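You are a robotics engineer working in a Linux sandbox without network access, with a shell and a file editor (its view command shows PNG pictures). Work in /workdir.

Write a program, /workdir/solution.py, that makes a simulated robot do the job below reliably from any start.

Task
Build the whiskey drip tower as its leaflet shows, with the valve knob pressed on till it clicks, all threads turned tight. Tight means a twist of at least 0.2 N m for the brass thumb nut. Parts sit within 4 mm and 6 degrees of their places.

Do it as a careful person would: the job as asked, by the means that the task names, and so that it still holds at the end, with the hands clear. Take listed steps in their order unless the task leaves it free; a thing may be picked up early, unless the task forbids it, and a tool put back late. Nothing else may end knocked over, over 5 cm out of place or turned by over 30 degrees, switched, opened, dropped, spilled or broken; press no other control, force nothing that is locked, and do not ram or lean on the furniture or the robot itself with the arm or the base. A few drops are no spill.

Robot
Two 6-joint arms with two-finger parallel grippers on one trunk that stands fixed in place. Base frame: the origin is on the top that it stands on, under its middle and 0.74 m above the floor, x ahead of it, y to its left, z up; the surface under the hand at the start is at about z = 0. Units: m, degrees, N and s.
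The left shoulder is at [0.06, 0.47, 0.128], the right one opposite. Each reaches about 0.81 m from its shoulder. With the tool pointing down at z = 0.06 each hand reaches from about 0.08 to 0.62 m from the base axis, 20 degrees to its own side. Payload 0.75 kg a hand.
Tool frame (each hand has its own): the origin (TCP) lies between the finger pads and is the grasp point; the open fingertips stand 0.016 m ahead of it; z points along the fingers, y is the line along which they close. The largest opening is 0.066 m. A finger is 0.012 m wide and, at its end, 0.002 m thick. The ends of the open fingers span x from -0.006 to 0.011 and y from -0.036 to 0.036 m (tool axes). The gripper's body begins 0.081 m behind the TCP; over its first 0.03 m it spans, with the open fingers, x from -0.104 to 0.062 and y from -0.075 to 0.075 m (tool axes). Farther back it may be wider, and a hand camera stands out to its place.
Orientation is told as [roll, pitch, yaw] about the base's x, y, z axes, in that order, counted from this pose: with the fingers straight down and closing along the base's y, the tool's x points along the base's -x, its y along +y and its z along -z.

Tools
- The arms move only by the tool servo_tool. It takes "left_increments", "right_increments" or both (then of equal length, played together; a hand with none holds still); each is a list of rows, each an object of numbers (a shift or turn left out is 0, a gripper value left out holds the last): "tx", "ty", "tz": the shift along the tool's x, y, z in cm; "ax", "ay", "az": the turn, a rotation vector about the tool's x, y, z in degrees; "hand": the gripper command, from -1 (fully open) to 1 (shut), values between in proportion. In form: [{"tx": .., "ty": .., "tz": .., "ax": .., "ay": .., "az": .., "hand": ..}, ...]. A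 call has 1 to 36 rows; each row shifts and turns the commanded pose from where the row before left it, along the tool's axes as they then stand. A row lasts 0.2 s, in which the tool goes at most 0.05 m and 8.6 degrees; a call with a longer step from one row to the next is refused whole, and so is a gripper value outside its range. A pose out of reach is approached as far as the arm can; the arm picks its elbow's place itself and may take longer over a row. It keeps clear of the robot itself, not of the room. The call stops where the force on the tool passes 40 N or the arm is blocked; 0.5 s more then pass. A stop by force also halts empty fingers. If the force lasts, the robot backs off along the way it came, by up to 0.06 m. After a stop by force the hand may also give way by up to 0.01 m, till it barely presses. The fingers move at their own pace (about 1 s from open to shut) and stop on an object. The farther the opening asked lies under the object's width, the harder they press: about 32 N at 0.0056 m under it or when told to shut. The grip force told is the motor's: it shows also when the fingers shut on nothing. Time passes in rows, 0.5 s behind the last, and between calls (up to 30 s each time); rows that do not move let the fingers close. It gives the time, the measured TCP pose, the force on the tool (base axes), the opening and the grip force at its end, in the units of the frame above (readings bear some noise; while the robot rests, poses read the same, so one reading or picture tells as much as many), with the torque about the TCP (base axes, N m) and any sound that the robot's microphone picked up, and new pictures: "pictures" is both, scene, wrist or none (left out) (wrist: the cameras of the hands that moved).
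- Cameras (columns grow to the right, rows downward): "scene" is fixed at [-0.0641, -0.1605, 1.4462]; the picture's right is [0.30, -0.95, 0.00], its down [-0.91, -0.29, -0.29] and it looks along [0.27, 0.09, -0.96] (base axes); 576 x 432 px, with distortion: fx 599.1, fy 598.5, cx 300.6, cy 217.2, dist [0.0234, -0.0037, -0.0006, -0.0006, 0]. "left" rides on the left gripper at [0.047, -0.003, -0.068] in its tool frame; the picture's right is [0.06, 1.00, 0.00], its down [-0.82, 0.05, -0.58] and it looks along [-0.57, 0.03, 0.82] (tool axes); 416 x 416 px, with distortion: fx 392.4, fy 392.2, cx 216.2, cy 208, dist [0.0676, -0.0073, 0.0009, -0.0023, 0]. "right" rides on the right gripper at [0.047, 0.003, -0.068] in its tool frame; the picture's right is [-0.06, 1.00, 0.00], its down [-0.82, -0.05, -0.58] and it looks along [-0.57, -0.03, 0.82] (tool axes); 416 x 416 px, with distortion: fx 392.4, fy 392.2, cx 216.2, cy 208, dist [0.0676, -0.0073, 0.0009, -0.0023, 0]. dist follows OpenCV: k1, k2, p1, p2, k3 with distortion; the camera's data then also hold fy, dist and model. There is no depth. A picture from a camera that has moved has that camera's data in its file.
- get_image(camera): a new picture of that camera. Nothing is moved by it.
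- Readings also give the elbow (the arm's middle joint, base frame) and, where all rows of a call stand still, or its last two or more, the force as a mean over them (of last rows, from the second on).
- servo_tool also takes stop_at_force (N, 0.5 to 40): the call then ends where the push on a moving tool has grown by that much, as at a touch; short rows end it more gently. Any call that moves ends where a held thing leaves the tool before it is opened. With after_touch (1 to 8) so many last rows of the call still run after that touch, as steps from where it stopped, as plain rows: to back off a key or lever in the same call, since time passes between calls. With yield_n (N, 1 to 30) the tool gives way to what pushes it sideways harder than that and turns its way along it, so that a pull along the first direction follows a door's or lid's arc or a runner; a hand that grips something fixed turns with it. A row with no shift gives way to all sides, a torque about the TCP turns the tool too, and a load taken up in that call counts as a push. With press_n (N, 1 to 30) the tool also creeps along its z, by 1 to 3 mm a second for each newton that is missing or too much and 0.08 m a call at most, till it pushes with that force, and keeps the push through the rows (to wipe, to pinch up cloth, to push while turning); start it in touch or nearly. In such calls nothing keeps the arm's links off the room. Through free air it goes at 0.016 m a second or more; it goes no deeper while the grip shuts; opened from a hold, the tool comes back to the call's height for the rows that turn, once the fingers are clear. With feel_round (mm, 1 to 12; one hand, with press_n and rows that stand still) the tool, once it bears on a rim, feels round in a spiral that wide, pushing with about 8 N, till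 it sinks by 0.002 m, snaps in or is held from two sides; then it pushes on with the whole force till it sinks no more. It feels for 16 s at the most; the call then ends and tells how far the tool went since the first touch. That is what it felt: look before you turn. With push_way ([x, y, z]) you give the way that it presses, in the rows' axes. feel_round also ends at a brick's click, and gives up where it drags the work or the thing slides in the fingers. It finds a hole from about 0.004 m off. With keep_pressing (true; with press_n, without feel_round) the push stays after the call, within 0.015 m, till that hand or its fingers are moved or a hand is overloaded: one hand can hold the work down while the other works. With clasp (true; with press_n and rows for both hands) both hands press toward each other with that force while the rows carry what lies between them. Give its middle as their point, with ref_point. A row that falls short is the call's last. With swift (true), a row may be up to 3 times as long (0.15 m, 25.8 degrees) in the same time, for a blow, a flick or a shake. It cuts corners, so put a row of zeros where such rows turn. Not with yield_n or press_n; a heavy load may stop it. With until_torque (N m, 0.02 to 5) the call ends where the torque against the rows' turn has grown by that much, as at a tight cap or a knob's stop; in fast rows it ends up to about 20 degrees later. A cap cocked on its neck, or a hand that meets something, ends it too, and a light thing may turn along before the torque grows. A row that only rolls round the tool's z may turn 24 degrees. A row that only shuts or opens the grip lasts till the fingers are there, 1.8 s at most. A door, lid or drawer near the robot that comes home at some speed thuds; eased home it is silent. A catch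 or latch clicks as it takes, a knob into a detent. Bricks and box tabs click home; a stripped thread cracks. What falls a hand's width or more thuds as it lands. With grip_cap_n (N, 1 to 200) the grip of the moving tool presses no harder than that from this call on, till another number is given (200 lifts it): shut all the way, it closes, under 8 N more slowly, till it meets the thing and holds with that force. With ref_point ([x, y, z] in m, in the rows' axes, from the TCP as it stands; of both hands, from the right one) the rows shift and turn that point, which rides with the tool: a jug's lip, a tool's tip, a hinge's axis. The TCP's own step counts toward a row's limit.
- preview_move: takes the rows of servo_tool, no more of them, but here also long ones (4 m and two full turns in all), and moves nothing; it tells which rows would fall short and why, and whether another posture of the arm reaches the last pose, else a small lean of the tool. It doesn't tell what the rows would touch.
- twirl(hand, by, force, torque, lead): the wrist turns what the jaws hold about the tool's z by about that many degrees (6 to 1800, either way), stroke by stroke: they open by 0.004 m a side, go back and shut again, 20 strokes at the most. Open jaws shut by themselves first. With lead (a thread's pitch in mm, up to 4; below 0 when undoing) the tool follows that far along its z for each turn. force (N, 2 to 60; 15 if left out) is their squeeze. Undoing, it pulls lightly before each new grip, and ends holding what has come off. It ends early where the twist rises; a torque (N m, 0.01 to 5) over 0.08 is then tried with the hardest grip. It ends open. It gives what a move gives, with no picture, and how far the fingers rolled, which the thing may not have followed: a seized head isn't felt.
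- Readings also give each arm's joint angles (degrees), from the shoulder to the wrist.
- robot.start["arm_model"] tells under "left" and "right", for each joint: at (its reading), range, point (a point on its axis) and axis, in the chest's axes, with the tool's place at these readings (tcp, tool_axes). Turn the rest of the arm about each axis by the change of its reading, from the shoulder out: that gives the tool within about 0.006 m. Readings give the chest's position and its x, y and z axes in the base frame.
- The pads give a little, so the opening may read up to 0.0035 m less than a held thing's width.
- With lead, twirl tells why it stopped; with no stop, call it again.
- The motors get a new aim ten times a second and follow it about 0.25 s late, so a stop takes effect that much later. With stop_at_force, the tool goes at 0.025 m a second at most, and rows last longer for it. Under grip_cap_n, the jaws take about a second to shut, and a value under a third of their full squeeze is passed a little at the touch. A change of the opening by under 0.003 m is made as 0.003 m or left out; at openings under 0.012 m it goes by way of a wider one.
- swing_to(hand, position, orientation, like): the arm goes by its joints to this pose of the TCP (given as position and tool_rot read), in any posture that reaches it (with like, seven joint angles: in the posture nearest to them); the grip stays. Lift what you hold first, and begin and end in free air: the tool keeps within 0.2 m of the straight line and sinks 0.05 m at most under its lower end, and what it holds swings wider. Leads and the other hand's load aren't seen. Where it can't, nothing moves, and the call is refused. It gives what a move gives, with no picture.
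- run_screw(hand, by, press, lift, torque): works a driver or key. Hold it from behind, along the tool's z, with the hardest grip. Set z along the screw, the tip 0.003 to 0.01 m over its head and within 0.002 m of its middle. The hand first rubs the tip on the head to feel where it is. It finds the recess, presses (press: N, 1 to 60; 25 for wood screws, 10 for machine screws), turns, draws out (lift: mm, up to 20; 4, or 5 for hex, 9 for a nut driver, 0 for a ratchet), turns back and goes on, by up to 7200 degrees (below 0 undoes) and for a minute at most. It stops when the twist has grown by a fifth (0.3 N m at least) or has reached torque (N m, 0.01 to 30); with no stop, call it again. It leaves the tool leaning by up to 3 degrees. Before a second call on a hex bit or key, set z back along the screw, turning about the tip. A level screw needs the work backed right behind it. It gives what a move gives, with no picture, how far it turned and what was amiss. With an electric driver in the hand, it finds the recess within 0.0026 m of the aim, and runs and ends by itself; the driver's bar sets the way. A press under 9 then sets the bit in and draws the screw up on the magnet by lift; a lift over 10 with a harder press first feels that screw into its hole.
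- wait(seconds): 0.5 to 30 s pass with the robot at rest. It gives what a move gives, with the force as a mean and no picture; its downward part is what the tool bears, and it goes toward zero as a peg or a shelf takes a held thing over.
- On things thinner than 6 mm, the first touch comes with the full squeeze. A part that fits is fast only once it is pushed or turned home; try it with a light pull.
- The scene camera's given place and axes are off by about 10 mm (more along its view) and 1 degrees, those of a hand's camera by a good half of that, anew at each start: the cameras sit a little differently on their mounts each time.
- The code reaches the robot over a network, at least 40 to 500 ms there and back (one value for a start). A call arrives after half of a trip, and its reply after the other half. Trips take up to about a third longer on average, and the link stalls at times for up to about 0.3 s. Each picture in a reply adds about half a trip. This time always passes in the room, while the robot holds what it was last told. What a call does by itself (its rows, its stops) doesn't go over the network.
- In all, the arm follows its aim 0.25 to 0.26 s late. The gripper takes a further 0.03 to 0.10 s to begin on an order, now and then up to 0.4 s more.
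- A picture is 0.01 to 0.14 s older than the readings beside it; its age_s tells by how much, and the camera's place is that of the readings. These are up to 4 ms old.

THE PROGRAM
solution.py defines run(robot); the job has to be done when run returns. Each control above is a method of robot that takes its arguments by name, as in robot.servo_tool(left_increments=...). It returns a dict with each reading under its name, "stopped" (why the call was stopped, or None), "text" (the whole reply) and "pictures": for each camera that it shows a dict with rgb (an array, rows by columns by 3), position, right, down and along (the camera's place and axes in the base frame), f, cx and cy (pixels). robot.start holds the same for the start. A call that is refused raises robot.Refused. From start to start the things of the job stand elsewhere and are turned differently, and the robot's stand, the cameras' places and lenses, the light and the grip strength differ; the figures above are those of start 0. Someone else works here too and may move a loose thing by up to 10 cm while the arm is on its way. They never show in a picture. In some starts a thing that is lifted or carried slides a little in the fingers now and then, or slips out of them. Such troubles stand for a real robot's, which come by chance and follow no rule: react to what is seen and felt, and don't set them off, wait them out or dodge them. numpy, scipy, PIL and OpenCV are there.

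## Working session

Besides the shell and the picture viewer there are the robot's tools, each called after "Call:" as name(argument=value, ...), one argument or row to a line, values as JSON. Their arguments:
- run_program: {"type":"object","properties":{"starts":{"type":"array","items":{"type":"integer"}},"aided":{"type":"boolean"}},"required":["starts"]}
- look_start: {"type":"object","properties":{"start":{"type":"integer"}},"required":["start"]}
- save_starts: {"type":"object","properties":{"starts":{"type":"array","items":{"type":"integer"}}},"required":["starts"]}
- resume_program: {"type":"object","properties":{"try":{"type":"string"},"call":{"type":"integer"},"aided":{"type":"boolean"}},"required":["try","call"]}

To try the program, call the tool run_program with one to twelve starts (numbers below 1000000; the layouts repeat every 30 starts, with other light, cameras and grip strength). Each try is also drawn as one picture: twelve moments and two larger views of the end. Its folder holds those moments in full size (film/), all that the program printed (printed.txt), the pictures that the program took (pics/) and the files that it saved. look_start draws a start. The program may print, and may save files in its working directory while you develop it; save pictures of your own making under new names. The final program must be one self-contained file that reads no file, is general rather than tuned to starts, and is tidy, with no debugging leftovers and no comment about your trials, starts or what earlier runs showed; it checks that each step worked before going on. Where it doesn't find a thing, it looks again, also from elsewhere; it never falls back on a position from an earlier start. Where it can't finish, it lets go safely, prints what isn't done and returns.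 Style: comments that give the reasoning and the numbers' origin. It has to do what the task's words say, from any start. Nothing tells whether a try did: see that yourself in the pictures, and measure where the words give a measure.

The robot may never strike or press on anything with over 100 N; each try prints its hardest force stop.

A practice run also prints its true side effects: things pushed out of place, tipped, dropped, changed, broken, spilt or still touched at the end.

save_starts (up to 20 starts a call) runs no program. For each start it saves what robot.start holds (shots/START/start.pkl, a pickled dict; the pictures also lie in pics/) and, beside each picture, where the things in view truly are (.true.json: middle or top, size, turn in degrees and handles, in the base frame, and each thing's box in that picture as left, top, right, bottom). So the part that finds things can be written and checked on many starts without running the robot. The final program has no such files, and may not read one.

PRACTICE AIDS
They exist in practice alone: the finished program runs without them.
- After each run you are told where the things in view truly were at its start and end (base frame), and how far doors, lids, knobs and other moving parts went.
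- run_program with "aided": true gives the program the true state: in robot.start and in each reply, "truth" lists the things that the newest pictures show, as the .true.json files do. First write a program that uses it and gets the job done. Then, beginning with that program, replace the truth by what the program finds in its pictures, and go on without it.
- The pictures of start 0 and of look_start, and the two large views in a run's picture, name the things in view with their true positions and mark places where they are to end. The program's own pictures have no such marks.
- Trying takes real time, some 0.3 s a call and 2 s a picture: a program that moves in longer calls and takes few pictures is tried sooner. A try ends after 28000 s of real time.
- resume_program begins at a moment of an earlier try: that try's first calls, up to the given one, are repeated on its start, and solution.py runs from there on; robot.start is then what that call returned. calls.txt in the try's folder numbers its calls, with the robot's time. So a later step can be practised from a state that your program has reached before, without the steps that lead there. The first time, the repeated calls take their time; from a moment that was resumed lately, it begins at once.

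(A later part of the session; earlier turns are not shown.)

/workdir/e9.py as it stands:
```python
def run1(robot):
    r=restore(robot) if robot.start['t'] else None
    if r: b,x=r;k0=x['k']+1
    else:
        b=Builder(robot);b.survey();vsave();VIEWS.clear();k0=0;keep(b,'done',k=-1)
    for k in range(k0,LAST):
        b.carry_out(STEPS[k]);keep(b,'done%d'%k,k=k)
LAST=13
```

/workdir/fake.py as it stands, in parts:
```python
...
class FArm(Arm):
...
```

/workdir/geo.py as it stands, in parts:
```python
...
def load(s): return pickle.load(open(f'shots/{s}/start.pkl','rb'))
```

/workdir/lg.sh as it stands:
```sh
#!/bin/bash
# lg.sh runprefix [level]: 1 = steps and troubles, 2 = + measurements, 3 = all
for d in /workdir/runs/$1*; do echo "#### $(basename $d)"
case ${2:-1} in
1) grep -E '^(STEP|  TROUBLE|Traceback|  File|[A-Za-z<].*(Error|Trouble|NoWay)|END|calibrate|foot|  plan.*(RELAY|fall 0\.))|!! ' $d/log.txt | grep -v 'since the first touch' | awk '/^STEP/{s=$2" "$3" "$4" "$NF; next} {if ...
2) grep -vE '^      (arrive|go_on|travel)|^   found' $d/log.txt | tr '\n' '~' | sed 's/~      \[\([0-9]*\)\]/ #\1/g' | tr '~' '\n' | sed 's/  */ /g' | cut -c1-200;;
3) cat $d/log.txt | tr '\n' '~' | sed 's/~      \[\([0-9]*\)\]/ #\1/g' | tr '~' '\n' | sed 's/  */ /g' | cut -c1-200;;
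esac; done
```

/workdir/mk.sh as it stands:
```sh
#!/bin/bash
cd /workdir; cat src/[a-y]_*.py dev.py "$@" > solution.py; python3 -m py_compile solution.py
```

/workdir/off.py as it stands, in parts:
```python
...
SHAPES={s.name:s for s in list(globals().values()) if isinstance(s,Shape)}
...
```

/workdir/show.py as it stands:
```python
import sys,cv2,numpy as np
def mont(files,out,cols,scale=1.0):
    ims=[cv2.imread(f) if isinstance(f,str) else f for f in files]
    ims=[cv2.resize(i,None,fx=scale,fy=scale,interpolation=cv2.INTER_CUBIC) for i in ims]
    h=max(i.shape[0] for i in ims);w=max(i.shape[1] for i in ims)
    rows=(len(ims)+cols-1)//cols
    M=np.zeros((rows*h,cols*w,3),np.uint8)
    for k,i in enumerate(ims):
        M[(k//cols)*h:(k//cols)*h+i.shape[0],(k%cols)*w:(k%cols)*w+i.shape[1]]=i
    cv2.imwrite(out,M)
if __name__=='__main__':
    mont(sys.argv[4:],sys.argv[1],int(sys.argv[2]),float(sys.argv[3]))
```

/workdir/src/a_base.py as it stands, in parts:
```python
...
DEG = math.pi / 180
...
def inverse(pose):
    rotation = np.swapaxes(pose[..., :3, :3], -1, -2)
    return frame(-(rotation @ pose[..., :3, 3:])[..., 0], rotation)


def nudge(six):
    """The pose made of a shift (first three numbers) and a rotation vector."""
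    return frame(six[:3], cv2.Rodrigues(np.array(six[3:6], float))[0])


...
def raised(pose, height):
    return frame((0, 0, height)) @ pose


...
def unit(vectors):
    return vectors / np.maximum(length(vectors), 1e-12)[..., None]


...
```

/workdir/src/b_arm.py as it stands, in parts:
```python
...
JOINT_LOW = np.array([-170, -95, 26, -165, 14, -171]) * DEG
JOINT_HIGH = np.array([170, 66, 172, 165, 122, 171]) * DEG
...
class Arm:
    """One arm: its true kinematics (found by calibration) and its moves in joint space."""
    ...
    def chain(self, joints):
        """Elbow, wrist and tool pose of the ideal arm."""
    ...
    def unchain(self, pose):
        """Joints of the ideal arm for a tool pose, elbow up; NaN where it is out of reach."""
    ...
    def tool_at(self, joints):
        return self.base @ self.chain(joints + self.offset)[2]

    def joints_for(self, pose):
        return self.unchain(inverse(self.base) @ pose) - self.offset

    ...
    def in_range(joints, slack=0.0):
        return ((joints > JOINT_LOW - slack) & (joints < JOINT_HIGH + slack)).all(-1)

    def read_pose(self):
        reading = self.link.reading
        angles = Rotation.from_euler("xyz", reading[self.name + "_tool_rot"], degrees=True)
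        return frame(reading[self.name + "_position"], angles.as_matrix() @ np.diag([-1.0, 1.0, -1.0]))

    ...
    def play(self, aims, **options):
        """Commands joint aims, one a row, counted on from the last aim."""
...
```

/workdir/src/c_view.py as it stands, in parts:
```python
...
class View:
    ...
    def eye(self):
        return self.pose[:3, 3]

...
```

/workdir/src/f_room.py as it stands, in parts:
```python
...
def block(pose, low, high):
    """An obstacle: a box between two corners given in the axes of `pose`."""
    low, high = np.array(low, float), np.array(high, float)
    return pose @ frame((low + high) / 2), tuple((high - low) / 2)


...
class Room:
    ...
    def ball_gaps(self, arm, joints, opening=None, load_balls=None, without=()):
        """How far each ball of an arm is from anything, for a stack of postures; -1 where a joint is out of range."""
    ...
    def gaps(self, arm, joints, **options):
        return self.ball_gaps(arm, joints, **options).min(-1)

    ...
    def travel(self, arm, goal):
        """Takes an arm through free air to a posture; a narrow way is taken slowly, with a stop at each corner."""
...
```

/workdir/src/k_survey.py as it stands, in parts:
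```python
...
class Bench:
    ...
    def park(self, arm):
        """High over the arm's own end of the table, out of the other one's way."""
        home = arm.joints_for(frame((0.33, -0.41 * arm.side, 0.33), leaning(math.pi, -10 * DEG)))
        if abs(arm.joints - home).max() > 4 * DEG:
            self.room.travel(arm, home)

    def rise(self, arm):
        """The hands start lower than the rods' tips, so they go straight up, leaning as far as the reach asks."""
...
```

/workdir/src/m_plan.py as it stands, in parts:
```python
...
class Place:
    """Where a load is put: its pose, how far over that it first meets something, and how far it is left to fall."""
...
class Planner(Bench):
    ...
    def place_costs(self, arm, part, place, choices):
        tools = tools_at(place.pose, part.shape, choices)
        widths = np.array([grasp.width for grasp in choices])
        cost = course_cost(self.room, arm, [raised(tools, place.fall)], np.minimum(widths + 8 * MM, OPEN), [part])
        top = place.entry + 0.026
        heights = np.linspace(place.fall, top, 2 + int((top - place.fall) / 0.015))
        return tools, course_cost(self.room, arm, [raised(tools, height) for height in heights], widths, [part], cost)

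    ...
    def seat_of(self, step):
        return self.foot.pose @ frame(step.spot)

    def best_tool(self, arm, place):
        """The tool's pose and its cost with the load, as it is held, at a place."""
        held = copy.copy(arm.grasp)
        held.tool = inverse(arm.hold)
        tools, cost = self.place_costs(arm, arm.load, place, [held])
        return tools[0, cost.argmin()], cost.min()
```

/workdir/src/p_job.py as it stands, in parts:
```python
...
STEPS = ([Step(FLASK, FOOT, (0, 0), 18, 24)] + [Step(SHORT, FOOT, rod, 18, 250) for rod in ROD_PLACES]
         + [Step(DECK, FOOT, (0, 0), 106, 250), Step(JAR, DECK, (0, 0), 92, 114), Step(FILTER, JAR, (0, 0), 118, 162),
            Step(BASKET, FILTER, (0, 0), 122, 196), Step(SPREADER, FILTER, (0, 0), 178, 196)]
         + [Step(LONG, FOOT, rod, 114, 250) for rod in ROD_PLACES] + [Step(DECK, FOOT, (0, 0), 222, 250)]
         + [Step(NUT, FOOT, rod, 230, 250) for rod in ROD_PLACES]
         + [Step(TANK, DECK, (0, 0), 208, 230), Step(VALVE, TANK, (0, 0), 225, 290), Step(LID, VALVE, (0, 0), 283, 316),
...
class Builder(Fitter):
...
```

View /workdir/v/a.png

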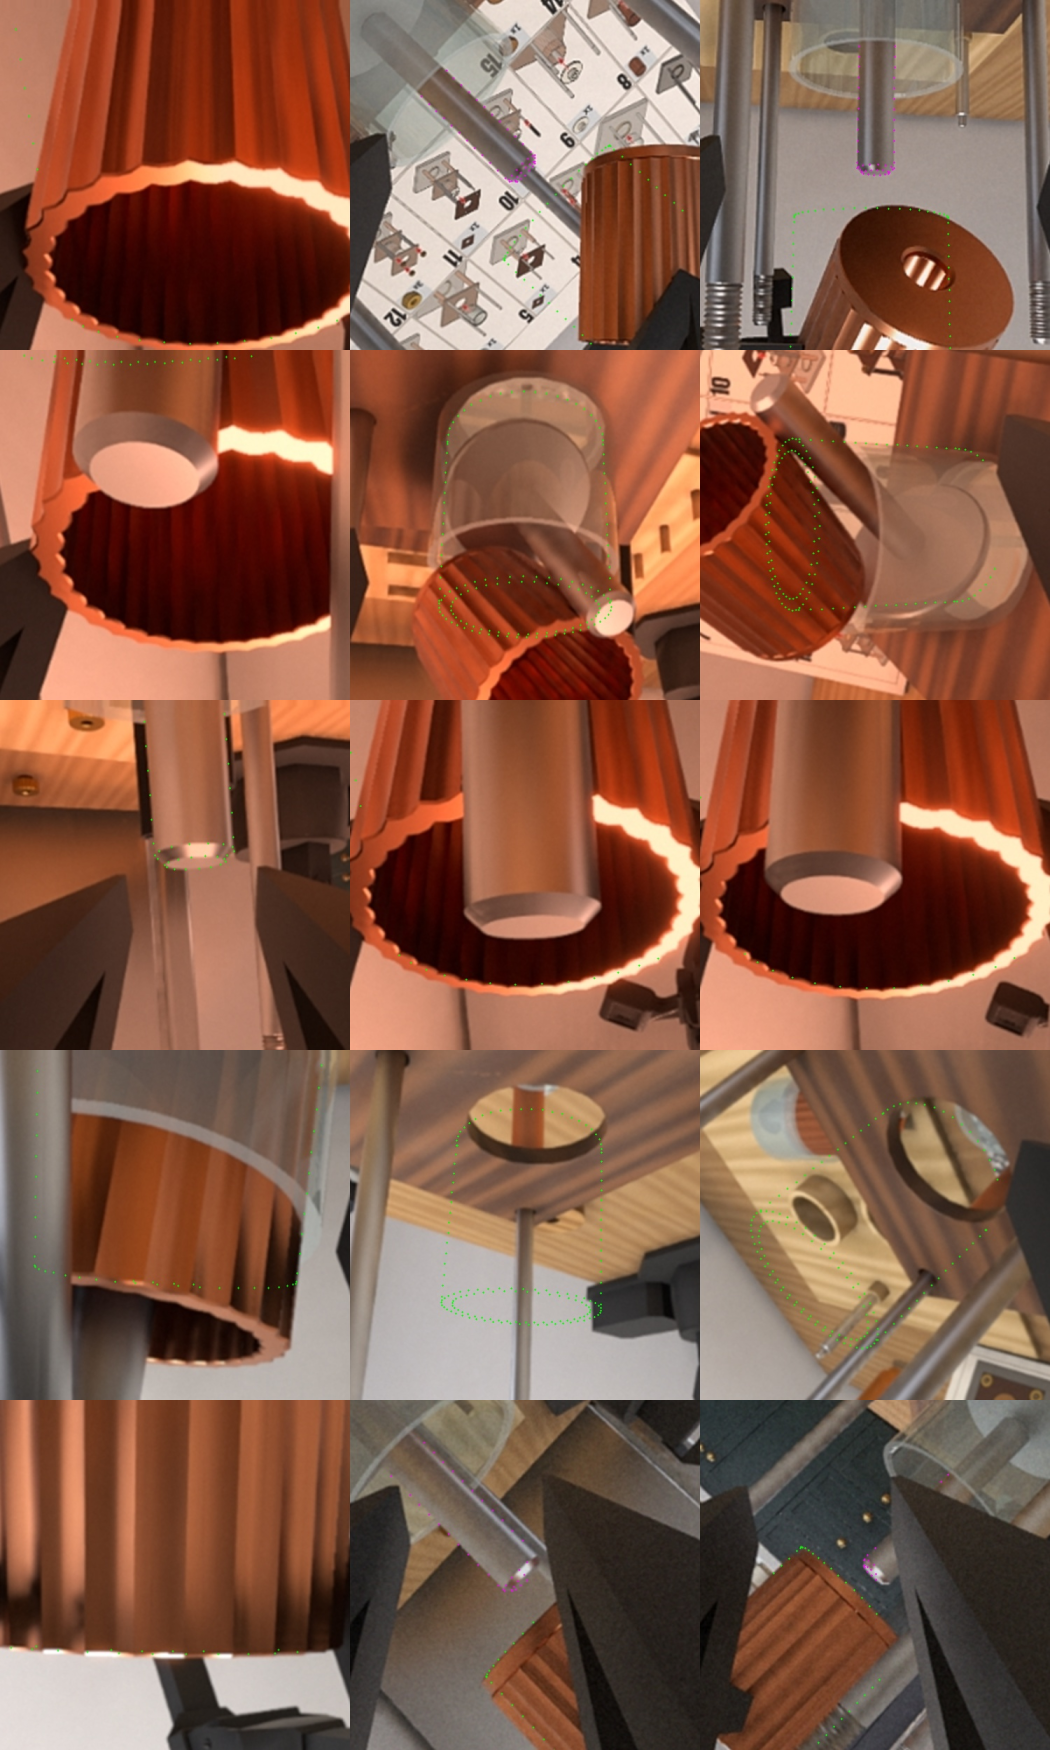

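```bash
cd /workdir && ./lg.sh 021_start7 3 | sed -n '/#48/,/#50/p' | cut -c1-170; echo; cat runs/021_*/log.txt | grep -A1 'in hand' | grep -v '^ *\[' >/dev/null; python3 - <<'EOF'
import glob,re
for f in sorted(glob.glob('/workdir/runs/021_*/log.txt')):
    L=[l for l in open(f) if not re.match(r' *\[\d+\]',l)];o=[]
    for a,b,c in zip(L,L[1:],L[2:]):
        if 'in hand' in a and 'arrive' in b: o.append(' '.join('%.0f'%float(x) for x in re.findall(r'-?\d+\.\d*',b)))
    print(f[-18:],' | '.join(o))
EOF
cat > ck.py <<'EOF'
from off import *
import __main__
class FakeLink:
    reading={}
def ck(run,tag,i=-1):
    f=sorted(glob.glob('/workdir/runs/%s/ck_%s_*'%(run,tag)),key=lambda f:float(f.split('_')[-1][:-4]))[i]
    class U(pickle.Unpickler):
        def persistent_load(self,k): return FakeLink() if k=='LINK' else SHAPES[k]
        def find_class(self,m,n): return getattr(sys.modules['off'],n) if m.startswith('<') else super().find_class(m,n)
    Arm.joints=property(lambda s:s.aim);Arm.width=property(lambda s:s.opening)
    return U(open(f,'rb')).load()
EOF
cat > t16.py <<'EOF'
from ck import *
b,x=ck('021_start6','trouble',1);arm=b.arms[0];st=STEPS[11];pl=Place(b.seat_of(st),st.entry)
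print(b.best_tool(arm,pl)[1]);t,c=b.place_costs(arm,arm.load,pl,[arm.grasp]);print(c)
k=c.argmin();print(arm.joints_for(np.array([raised(t[0,k],h) for h in (0,.08,.162)]))/DEG)
print(inverse(arm.hold),arm.grasp.tool)
b,x=ck('021_start6','trouble',0);arm=b.arms[0];print(arm.joints/DEG,b.room.gaps(arm,arm.joints),b.room.ball_gaps(arm,arm.joints).argmin())
EOF
python3 t16.py
```

```text
 refit [ 0.04 -0.03 -0.05] z 7.4 tilt 0.1 score 0.79 0.70 #48
 arrive [0.23 0.53 2.5 ]
 arrive [-0.06 0.82 -0.08]
 arrive [-0.46 -0.47 0.92]
 arrive [0.45 0.12 0.32]
 go_on [ 0.11 -0.41 -0.67] F [0.3 1. 1.9]
 gripped 48.3 33.1 [ 0.22 -0.29 -0. ]
 in hand [ 1.56 -0.14 -1.23] [-0.07 1.09 0.23] score 0.74 #49
 arrive [-1.52 0.46 1.31]
 arrive [ 0.33 0.05 -0.29]
 travel left 2 0.011
 measure: load-entry [-1.27 -0.21 14.97] tilt [0.15 1.26] seat moved [-0.08 0.83 -0.78] scores 0.37 0.73 [71, 0, -81] #50

21_start17/log.txt -0 -1 -1 | -3 1 3 | -2 6 8 | 1 6 11 | 3 -0 5
21_start22/log.txt 1 -2 0 | -1 -1 -2 | 0 0 1 | -4 4 12 | -1 0 1 | -2 -0 -0 | -1 -1 2 | 0 -0 1
021_start6/log.txt -2 2 -1 | -4 3 11 | -2 4 5 | -2 6 12 | -2 3 2 | 1 -1 3 | -2 1 -4 | -0 -0 -0 | -3 -4 10 | -5 4 11 | -5 4 7 | -1 -2 1 | 2 0 2
021_start7/log.txt -0 -0 2 | -5 5 12 | 2 6 5 | -1 -1 1 | 1 2 -6 | -2 5 10 | -1 -0 -1 | -2 -1 4 | -1 2 0 | -2 0 1 | 3 -4 -12 | -0 -3 2
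inf
[[ inf  inf  inf  inf  inf  inf  inf  inf  inf  inf  inf  inf  inf  inf  inf  inf  inf  inf  inf  inf 0.59 0.77  inf  inf  inf  inf  inf  inf  inf  inf  inf  inf  inf  inf  inf  inf]]
[[56.81 21.53 76.24  3.52 38.85  1.37]
 [56.76 21.38 61.15  3.6  54.09  1.27]
 [56.72 29.76 30.75  3.64 76.11  1.2 ]]
[[-0.48 -0.77  0.43 -0.  ]
 [-0.57  0.64  0.51 -0.  ]
 [-0.67  0.   -0.75  0.08]
 [ 0.    0.    0.    1.  ]] [[ 0.72  0.   -0.69  0.  ]
 [ 0.   -1.    0.    0.  ]
 [-0.69 -0.   -0.72  0.08]
 [ 0.    0.    0.    1.  ]]
[35.71 13.36 83.81 54.17 70.31 95.8 ] 0.006152153342962265 16
```

```bash
cd /workdir && cat > e10.py <<'EOF'
def run1(robot):
    b=Builder(robot);R=[];rng=np.random.default_rng(1)
    for arm in b.arms: arm.cmd=arm.read_pose()
    orig=b.link.call
    def call(control,**a):
        r=orig(control,**a)
        for arm in b.arms:
            for row in a.get(arm.name+'_increments',[]):
                arm.cmd=arm.cmd@nudge(np.array([row.get(k,0) for k in('tx','ty','tz','ax','ay','az')])*([.01]*3+[DEG]*3))
            if r['stopped']: arm.cmd=arm.read_pose()
        return r
    b.link.call=call
    for arm in b.arms: b.rise(arm)
    b.room.unseen=[block(np.eye(4),(.1,-.3,0),(.8,.3,.27)),block(np.eye(4),(.15,-.7,0),(.8,.7,.13))]
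    for arm in b.arms: b.park(arm)
    for arm in b.arms:
        n=0
        while n<16:
            q=rng.uniform(JOINT_LOW,JOINT_HIGH)*(0,1,1,.4,1,.5);q[0]=rng.uniform(0,1.1)
            p=arm.tool_at(q)
            if not arm.in_range(q,-5*DEG) or p[2,3]>.45 or p[2,2]>0.1 or b.room.gaps(arm,q)<.05 or p[0,3]<.15: continue
            n+=1
            try: b.room.travel(arm,q)
            except NoWay: continue
            s=rng.choice([-1,1],6)
            for k in (1,-1):
                arm.play([q-k*s*1.5*DEG,q-k*s*3*DEG,q-k*s*3*DEG]+[q-k*s*d*DEG for d in (2.5,2,1.5,1,.5,0)])
                R.append((arm.name,k*s,arm.unchain(arm.cmd),arm.joints,arm.force))
        b.park(arm)
    pickle.dump(R,open('fr.pkl','wb'))
EOF
./mk.sh e10.py
```

```text
(no output)
```

Call:
run_program(
  starts=[7,6],
)

```text
start 7: the program ran to its end; ended at 348 s after 102 calls; force stops 0; side effects: none; picture: runs/022_start7/film.png
truly, at the start (base frame, m): tower foot middle [0.369, 0.011, 0.125], turned -87.0 degrees; catch flask middle [0.259, -0.189, 0.042], turned 158.0 degrees; short copper spacer middle [0.218, 0.176, 0.052], turned -94.0 degrees; long black spacer middle [0.27, 0.198, 0.062], turned -94.0 degrees; short copper spacer middle [0.221, 0.226, 0.052], turned -94.0 degrees; long black spacer middle [0.273, 0.248, 0.062], turned -94.0 degrees; short copper spacer middle [0.225, 0.276, 0.052], turned -94.0 degrees; long black spacer middle [0.277, 0.298, 0.062], turned -94.0 degrees; walnut tower deck middle [0.413, 0.354, 0.024], turned -94.0 degrees; walnut tower deck middle [0.403, 0.203, 0.024], turned -94.0 degrees; clear spice jar middle [0.518, -0.324, 0.043], turned -97.0 degrees; stem filter middle [0.349, -0.131, 0.047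], turned 177.0 degrees; spice basket middle [0.533, -0.407, 0.036], turned -26.0 degrees; drip spreader middle [0.109, -0.337, 0.008], turned -162.0 degrees; amber whiskey tank middle [0.226, -0.011, 0.041], turned -83.0 degrees; valve rod middle [0.49, -0.27, 0.057], turned -90.0 degrees
truly, at the end (base frame, m): tower foot middle [0.369, 0.011, 0.125], turned -87.0 degrees; catch flask middle [0.259, -0.189, 0.042], turned 158.0 degrees; short copper spacer middle [0.218, 0.176, 0.052], turned -94.0 degrees; long black spacer middle [0.27, 0.198, 0.062], turned -94.0 degrees; short copper spacer middle [0.221, 0.226, 0.052], turned -94.0 degrees; long black spacer middle [0.273, 0.248, 0.062], turned -94.0 degrees; short copper spacer middle [0.225, 0.276, 0.052], turned -94.0 degrees; long black spacer middle [0.277, 0.298, 0.062], turned -94.0 degrees; walnut tower deck middle [0.413, 0.354, 0.024], turned -94.0 degrees; walnut tower deck middle [0.403, 0.203, 0.024], turned -94.0 degrees; clear spice jar middle [0.518, -0.324, 0.043], turned -97.0 degrees; stem filter middle [0.349, -0.131, 0.047], turned 177.0 degrees; spice basket middle [0.533, -0.407, 0.036], turned -26.0 degrees; drip spreader middle [0.109, -0.337, 0.008], turned -162.0 degrees; amber whiskey tank middle [0.226, -0.011, 0.041], turned -83.0 degrees; valve rod middle [0.49, -0.27, 0.057], turned -90.0 degrees

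start 6: the program ran to its end; ended at 337 s after 102 calls; force stops 0; side effects: none; picture: runs/022_start6/film.png
truly, at the start (base frame, m): tower foot middle [0.411, 0.016, 0.125], turned -77.0 degrees; catch flask middle [0.2, 0.033, 0.034], turned 88.0 degrees; short copper spacer middle [0.269, 0.194, 0.052], turned -90.0 degrees; long black spacer middle [0.319, 0.219, 0.062], turned -90.0 degrees; short copper spacer middle [0.269, 0.244, 0.052], turned -90.0 degrees; long black spacer middle [0.319, 0.269, 0.062], turned -90.0 degrees; short copper spacer middle [0.269, 0.294, 0.052], turned -90.0 degrees; long black spacer middle [0.319, 0.319, 0.062], turned -90.0 degrees; walnut tower deck middle [0.451, 0.386, 0.024], turned -90.0 degrees; walnut tower deck middle [0.451, 0.234, 0.024], turned -90.0 degrees; clear spice jar middle [0.297, -0.439, 0.035], turned -88.0 degrees; stem filter middle [0.553, -0.272, 0.045], turned -108.0 degrees; spice basket middle [0.259, -0.065, 0.028], turned 50.0 degrees; drip spreader middle [0.286, -0.309, 0.016], turned -42.0 degrees; amber whiskey tank middle [0.502, -0.335, 0.037], turned -155.0 degrees; valve rod middle [0.49, -0.27, 0.057], turned -90.0 degrees
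truly, at the end (base frame, m): tower foot middle [0.411, 0.016, 0.125], turned -77.0 degrees; catch flask middle [0.2, 0.033, 0.034], turned 88.0 degrees; short copper spacer middle [0.269, 0.194, 0.052], turned -90.0 degrees; long black spacer middle [0.319, 0.219, 0.062], turned -90.0 degrees; short copper spacer middle [0.269, 0.244, 0.052], turned -90.0 degrees; long black spacer middle [0.319, 0.269, 0.062], turned -90.0 degrees; short copper spacer middle [0.269, 0.294, 0.052], turned -90.0 degrees; long black spacer middle [0.319, 0.319, 0.062], turned -90.0 degrees; walnut tower deck middle [0.451, 0.386, 0.024], turned -90.0 degrees; walnut tower deck middle [0.451, 0.234, 0.024], turned -90.0 degrees; clear spice jar middle [0.297, -0.439, 0.035], turned -88.0 degrees; stem filter middle [0.553, -0.272, 0.045], turned -108.0 degrees; spice basket middle [0.259, -0.065, 0.028], turned 50.0 degrees; drip spreader middle [0.286, -0.309, 0.016], turned -42.0 degrees; amber whiskey tank middle [0.502, -0.335, 0.037], turned -155.0 degrees; valve rod middle [0.49, -0.27, 0.057], turned -90.0 degrees
```

```bash
cd /workdir; cat runs/022*/log.txt | tail -5; cat > t17.py <<'EOF'
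from fake import *
import matplotlib
EOF
cat > t17.py <<'EOF'
from fake import *
for r in sorted(glob.glob('runs/022*')):
  R=pickle.load(open(r+'/fr.pkl','rb'))
  for name in ('left','right'):
    a=FArm(name);S=[x for x in R if x[0]==name];rows=[]
    for x,y in zip(S[::2],S[1::2]):
        e1,e2=x[2]-x[3],y[2]-y[3];q=x[3];el,w,t=a.chain(q);out=unit((w-a.shoulder)*(1,1,0))
        rows.append(np.r_[(el-a.shoulder)@out,(w-el)@out,(t[:3,3]-w)@out,(e1-e2)/2*x[1]/DEG,(e1+e2)/2/DEG])
    rows=np.array(rows);A=np.c_[np.ones(len(rows)),rows[:,:3]]
    print(r[-6:],name,'dead mean',rows[:,3:9].mean(0),'sd',rows[:,3:9].std(0),'\n    sag mean',rows[:,9:].mean(0),'sd',rows[:,9:].std(0))
    for j in (4,5,7,10,11,13):
        c=np.linalg.lstsq(A,rows[:,j],rcond=None)[0];print('   ','dead' if j<9 else 'sag',(j-3)%6+1,c,'res %.2f'%(A@c-rows[:,j]).std(),end=';')
    print()
  print(rows[np.argsort(rows[:,0])][::2])
EOF
python3 t17.py
```

```text
start6 left dead mean [0.12 0.61 0.52 0.14 0.29 0.16] sd [0.07 0.23 0.19 0.11 0.14 0.11] 
    sag mean [ 0.57 -0.21 -0.23 -0.59 -0.02  0.38] sd [0.43 0.42 0.38 0.38 0.36 0.35]
    dead 2 [0.05 1.99 1.51 0.55] res 0.11;    dead 3 [-0.17  0.37  2.61 -0.73] res 0.17;    dead 5 [-0.03  0.4   1.31 -0.67] res 0.13;    sag 2 [ 1.66 -4.11 -6.12  0.16] res 0.11;    sag 3 [-0.4   3.14  0.3  -0.54] res 0.21;    sag 5 [ 0.7  -2.   -2.03 -0.81] res 0.28;
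start6 right dead mean [0.18 0.64 0.42 0.22 0.21 0.19] sd [0.1  0.19 0.19 0.15 0.2  0.19] 
    sag mean [ 0.52 -0.18 -0.23 -0.83 -0.14  0.38] sd [0.59 0.33 0.26 0.58 0.27 0.5 ]
    dead 2 [ 0.56  1.8  -0.1   0.41] res 0.10;    dead 3 [ 0.55 -0.8  -0.37  0.13] res 0.18;    dead 5 [-0.83  0.49  3.64  0.01] res 0.18;    sag 2 [ 0.46 -3.3  -1.58 -0.7 ] res 0.14;    sag 3 [ 0.08  2.11 -1.09 -1.05] res 0.18;    sag 5 [ 0.97  0.6  -4.08  0.09] res 0.26;
[[-0.17  0.26  0.13  0.44  0.3   0.48  0.5   0.11  0.42  2.54  0.52 -0.59 -2.34 -0.14  2.05]
 [ 0.01  0.3   0.04  0.28  0.58  0.51  0.29  0.18  0.31  0.5  -0.22 -0.23 -0.46 -0.4   0.14]
 [ 0.03  0.28  0.14  0.16  0.55  0.42  0.09  0.1   0.08  0.65 -0.16 -0.51 -1.09  0.03  0.65]
 [ 0.04  0.23  0.06  0.14  0.49  0.66  0.07  0.26  0.29  0.52  0.11 -0.39 -0.99  0.14  0.27]
 [ 0.05  0.25  0.13  0.13  0.92  0.01  0.22 -0.21  0.08  0.8  -0.14 -0.39 -1.07  0.16  0.4 ]
 [ 0.06  0.29  0.02  0.15  0.6   0.52  0.22  0.21  0.25  0.1  -0.11 -0.12  0.11 -0.1  -0.05]
 [ 0.12  0.26  0.11  0.04  0.89  0.6   0.23  0.23  0.26  0.41 -0.82  0.36 -0.74 -0.5   0.09]
 [ 0.13  0.29 -0.    0.19  0.92  0.14  0.21  0.47  0.07  0.09 -0.29 -0.07  0.   -0.04 -0.05]]
start7 left dead mean [0.2  0.53 0.3  0.19 0.16 0.17] sd [0.07 0.17 0.16 0.12 0.13 0.14] 
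    sag mean [ 0.63 -0.01 -0.36 -0.6   0.    0.43] sd [0.48 0.32 0.29 0.51 0.33 0.4 ]
    dead 2 [0.36 1.34 0.27 0.45] res 0.09;    dead 3 [-0.35  0.2   2.14  0.54] res 0.16;    dead 5 [-0.36  0.02  1.67  0.63] res 0.12;    sag 2 [ 1.37 -2.73 -4.2  -1.13] res 0.13;    sag 3 [-0.41  1.26 -0.22  0.62] res 0.25;    sag 5 [ 0.94 -0.82 -2.89 -1.22] res 0.30;
start7 right dead mean [0.14 0.62 0.38 0.12 0.23 0.03] sd [0.07 0.17 0.16 0.18 0.17 0.2 ] 
    sag mean [ 0.8  -0.05 -0.41 -1.01 -0.15  0.56] sd [0.72 0.34 0.26 0.8  0.36 0.71]
    dead 2 [0.44 1.68 0.22 0.48] res 0.07;    dead 3 [-0.62 -0.74  3.52  0.51] res 0.12;    dead 5 [-0.88  0.1   3.9   0.16] res 0.14;    sag 2 [ 1.6  -2.92 -5.03 -1.27] res 0.17;    sag 3 [-1.88  1.83  4.99 -0.09] res 0.18;    sag 5 [ 2.16  0.59 -8.55  0.65] res 0.31;
[[-0.17  0.26  0.13  0.15  0.23  0.47  0.04  0.16  0.04  3.31  0.64 -0.78 -2.74 -0.03  2.54]
 [ 0.01  0.3   0.04  0.25  0.53  0.56  0.2   0.24  0.13  0.61 -0.22 -0.3  -0.5  -0.67  0.24]
 [ 0.03  0.28  0.14  0.14  0.52  0.36  0.2   0.2   0.19  1.03 -0.09 -0.6  -1.33 -0.06  0.59]
 [ 0.04  0.23  0.06  0.15  0.61  0.29  0.17  0.03  0.26  0.82  0.4  -0.85 -0.9   0.39  0.31]
 [ 0.06  0.25  0.13  0.03  0.81  0.1   0.37 -0.09 -0.02  0.97 -0.04 -0.55 -1.16  0.14  0.33]
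 [ 0.06  0.29  0.02  0.09  0.7   0.28  0.17  0.29  0.09  0.17  0.05 -0.27  0.16 -0.03  0.19]
 [ 0.12  0.26  0.11  0.21  0.72  0.45  0.07  0.15 -0.01  0.89 -0.55 -0.03 -0.94 -0.51  0.27]
 [ 0.13  0.29 -0.    0.14  0.71  0.45  0.24  0.22  0.15  0.27 -0.02 -0.41  0.01 -0.17  0.25]]
```

```bash
cd /workdir && ls && wc -l src/*.py dev.py e9.py && cat mk.sh ed.py lg.sh last.sh at.sh dbg.sh
```

```text
__pycache__
at.sh
ba1.py
cal1.pkl
cal9.pkl
ck.py
dbg.sh
dev.py
e1.py
e10.py
e2.py
e3.py
e4.py
e5.py
e6.py
e7.py
e8.py
e9.py
ed.py
fake.py
fake2.py
fit1.py
fit2.py
geo.py
kin.py
last.sh
lg.sh
lib0.py
lib1.py
log.txt
mk.sh
off.py
pics
runs
sec.py
shots
show.py
solution.py
src
start0
t1.py
t10.py
t11.py
t12.py
t13.py
t14.py
t15.py
t16.py
t17.py
t2.py
t3.py
t4.py
t5.py
t6.py
t7.py
t8.py
t9.py
tab.py
v
   121 src/a_base.py
   240 src/b_arm.py
   121 src/c_view.py
   100 src/d_cal.py
   222 src/f_room.py
   133 src/g_shape.py
    39 src/h_parts.py
   111 src/i_fit.py
   199 src/j_find.py
   175 src/k_survey.py
   169 src/m_plan.py
   268 src/n_act.py
    76 src/p_job.py
    48 dev.py
     8 e9.py
  2030 total
#!/bin/bash
cd /workdir; cat src/[a-y]_*.py dev.py "$@" > solution.py; python3 -m py_compile solution.py
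def sub(p,*pairs):
    p='/workdir/'+p;s=open(p).read()
    for a,b in zip(pairs[::2],pairs[1::2]):
        assert s.count(a)==1,(p,s.count(a),a)
        s=s.replace(a,b)
    open(p,'w').write(s)
def cut(p,a,b,new):
    p='/workdir/'+p;s=open(p).read();i=s.index(a);j=s.index(b,i+1) if b else len(s)
    open(p,'w').write(s[:i]+new+s[j:])
#!/bin/bash
# lg.sh runprefix [level]: 1 = steps and troubles, 2 = + measurements, 3 = all
for d in /workdir/runs/$1*; do echo "#### $(basename $d)"
case ${2:-1} in
1) grep -E '^(STEP|  TROUBLE|Traceback|  File|[A-Za-z<].*(Error|Trouble|NoWay)|END|calibrate|foot|  plan.*(RELAY|fall 0\.))|!! ' $d/log.txt | grep -v 'since the first touch' | awk '/^STEP/{s=$2" "$3" "$4" "$NF; next} {if(s){printf "[%s]\n",s; s=""} print} END{if(s)printf "last [%s]\n",s}' | cut -c1-210;;
2) grep -vE '^      (arrive|go_on|travel)|^   found' $d/log.txt | tr '\n' '~' | sed 's/~      \[\([0-9]*\)\]/ #\1/g' | tr '~' '\n' | sed 's/  */ /g' | cut -c1-200;;
3) cat $d/log.txt | tr '\n' '~' | sed 's/~      \[\([0-9]*\)\]/ #\1/g' | tr '~' '\n' | sed 's/  */ /g' | cut -c1-200;;
esac; done
#!/bin/bash
d=$(ls -d /workdir/runs/* | tail -1); echo $d; cat $d/log.txt | cut -c1-220 | tail -${1:-200}
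#!/bin/bash
# at.sh run tag -> call number
cd /workdir; r=$(ls -d runs/$1* | tail -1); for f in $r/ck_$2*; do t=${f##*_}; t=${t%.pkl}; echo $(basename $r) $(basename $f) $(grep " $t s " $r/calls.txt | head -1); done
#!/bin/bash
# dbg.sh run cols scale n...
cd /workdir; r=$(ls -d runs/$1* | tail -1); c=$2; s=$3; shift 3; f=""
for n in "$@"; do f="$f $(ls $r/dbg/$(printf %03d $n)_*.jpg)"; done
python3 show.py v/a.png $c $s $f
```

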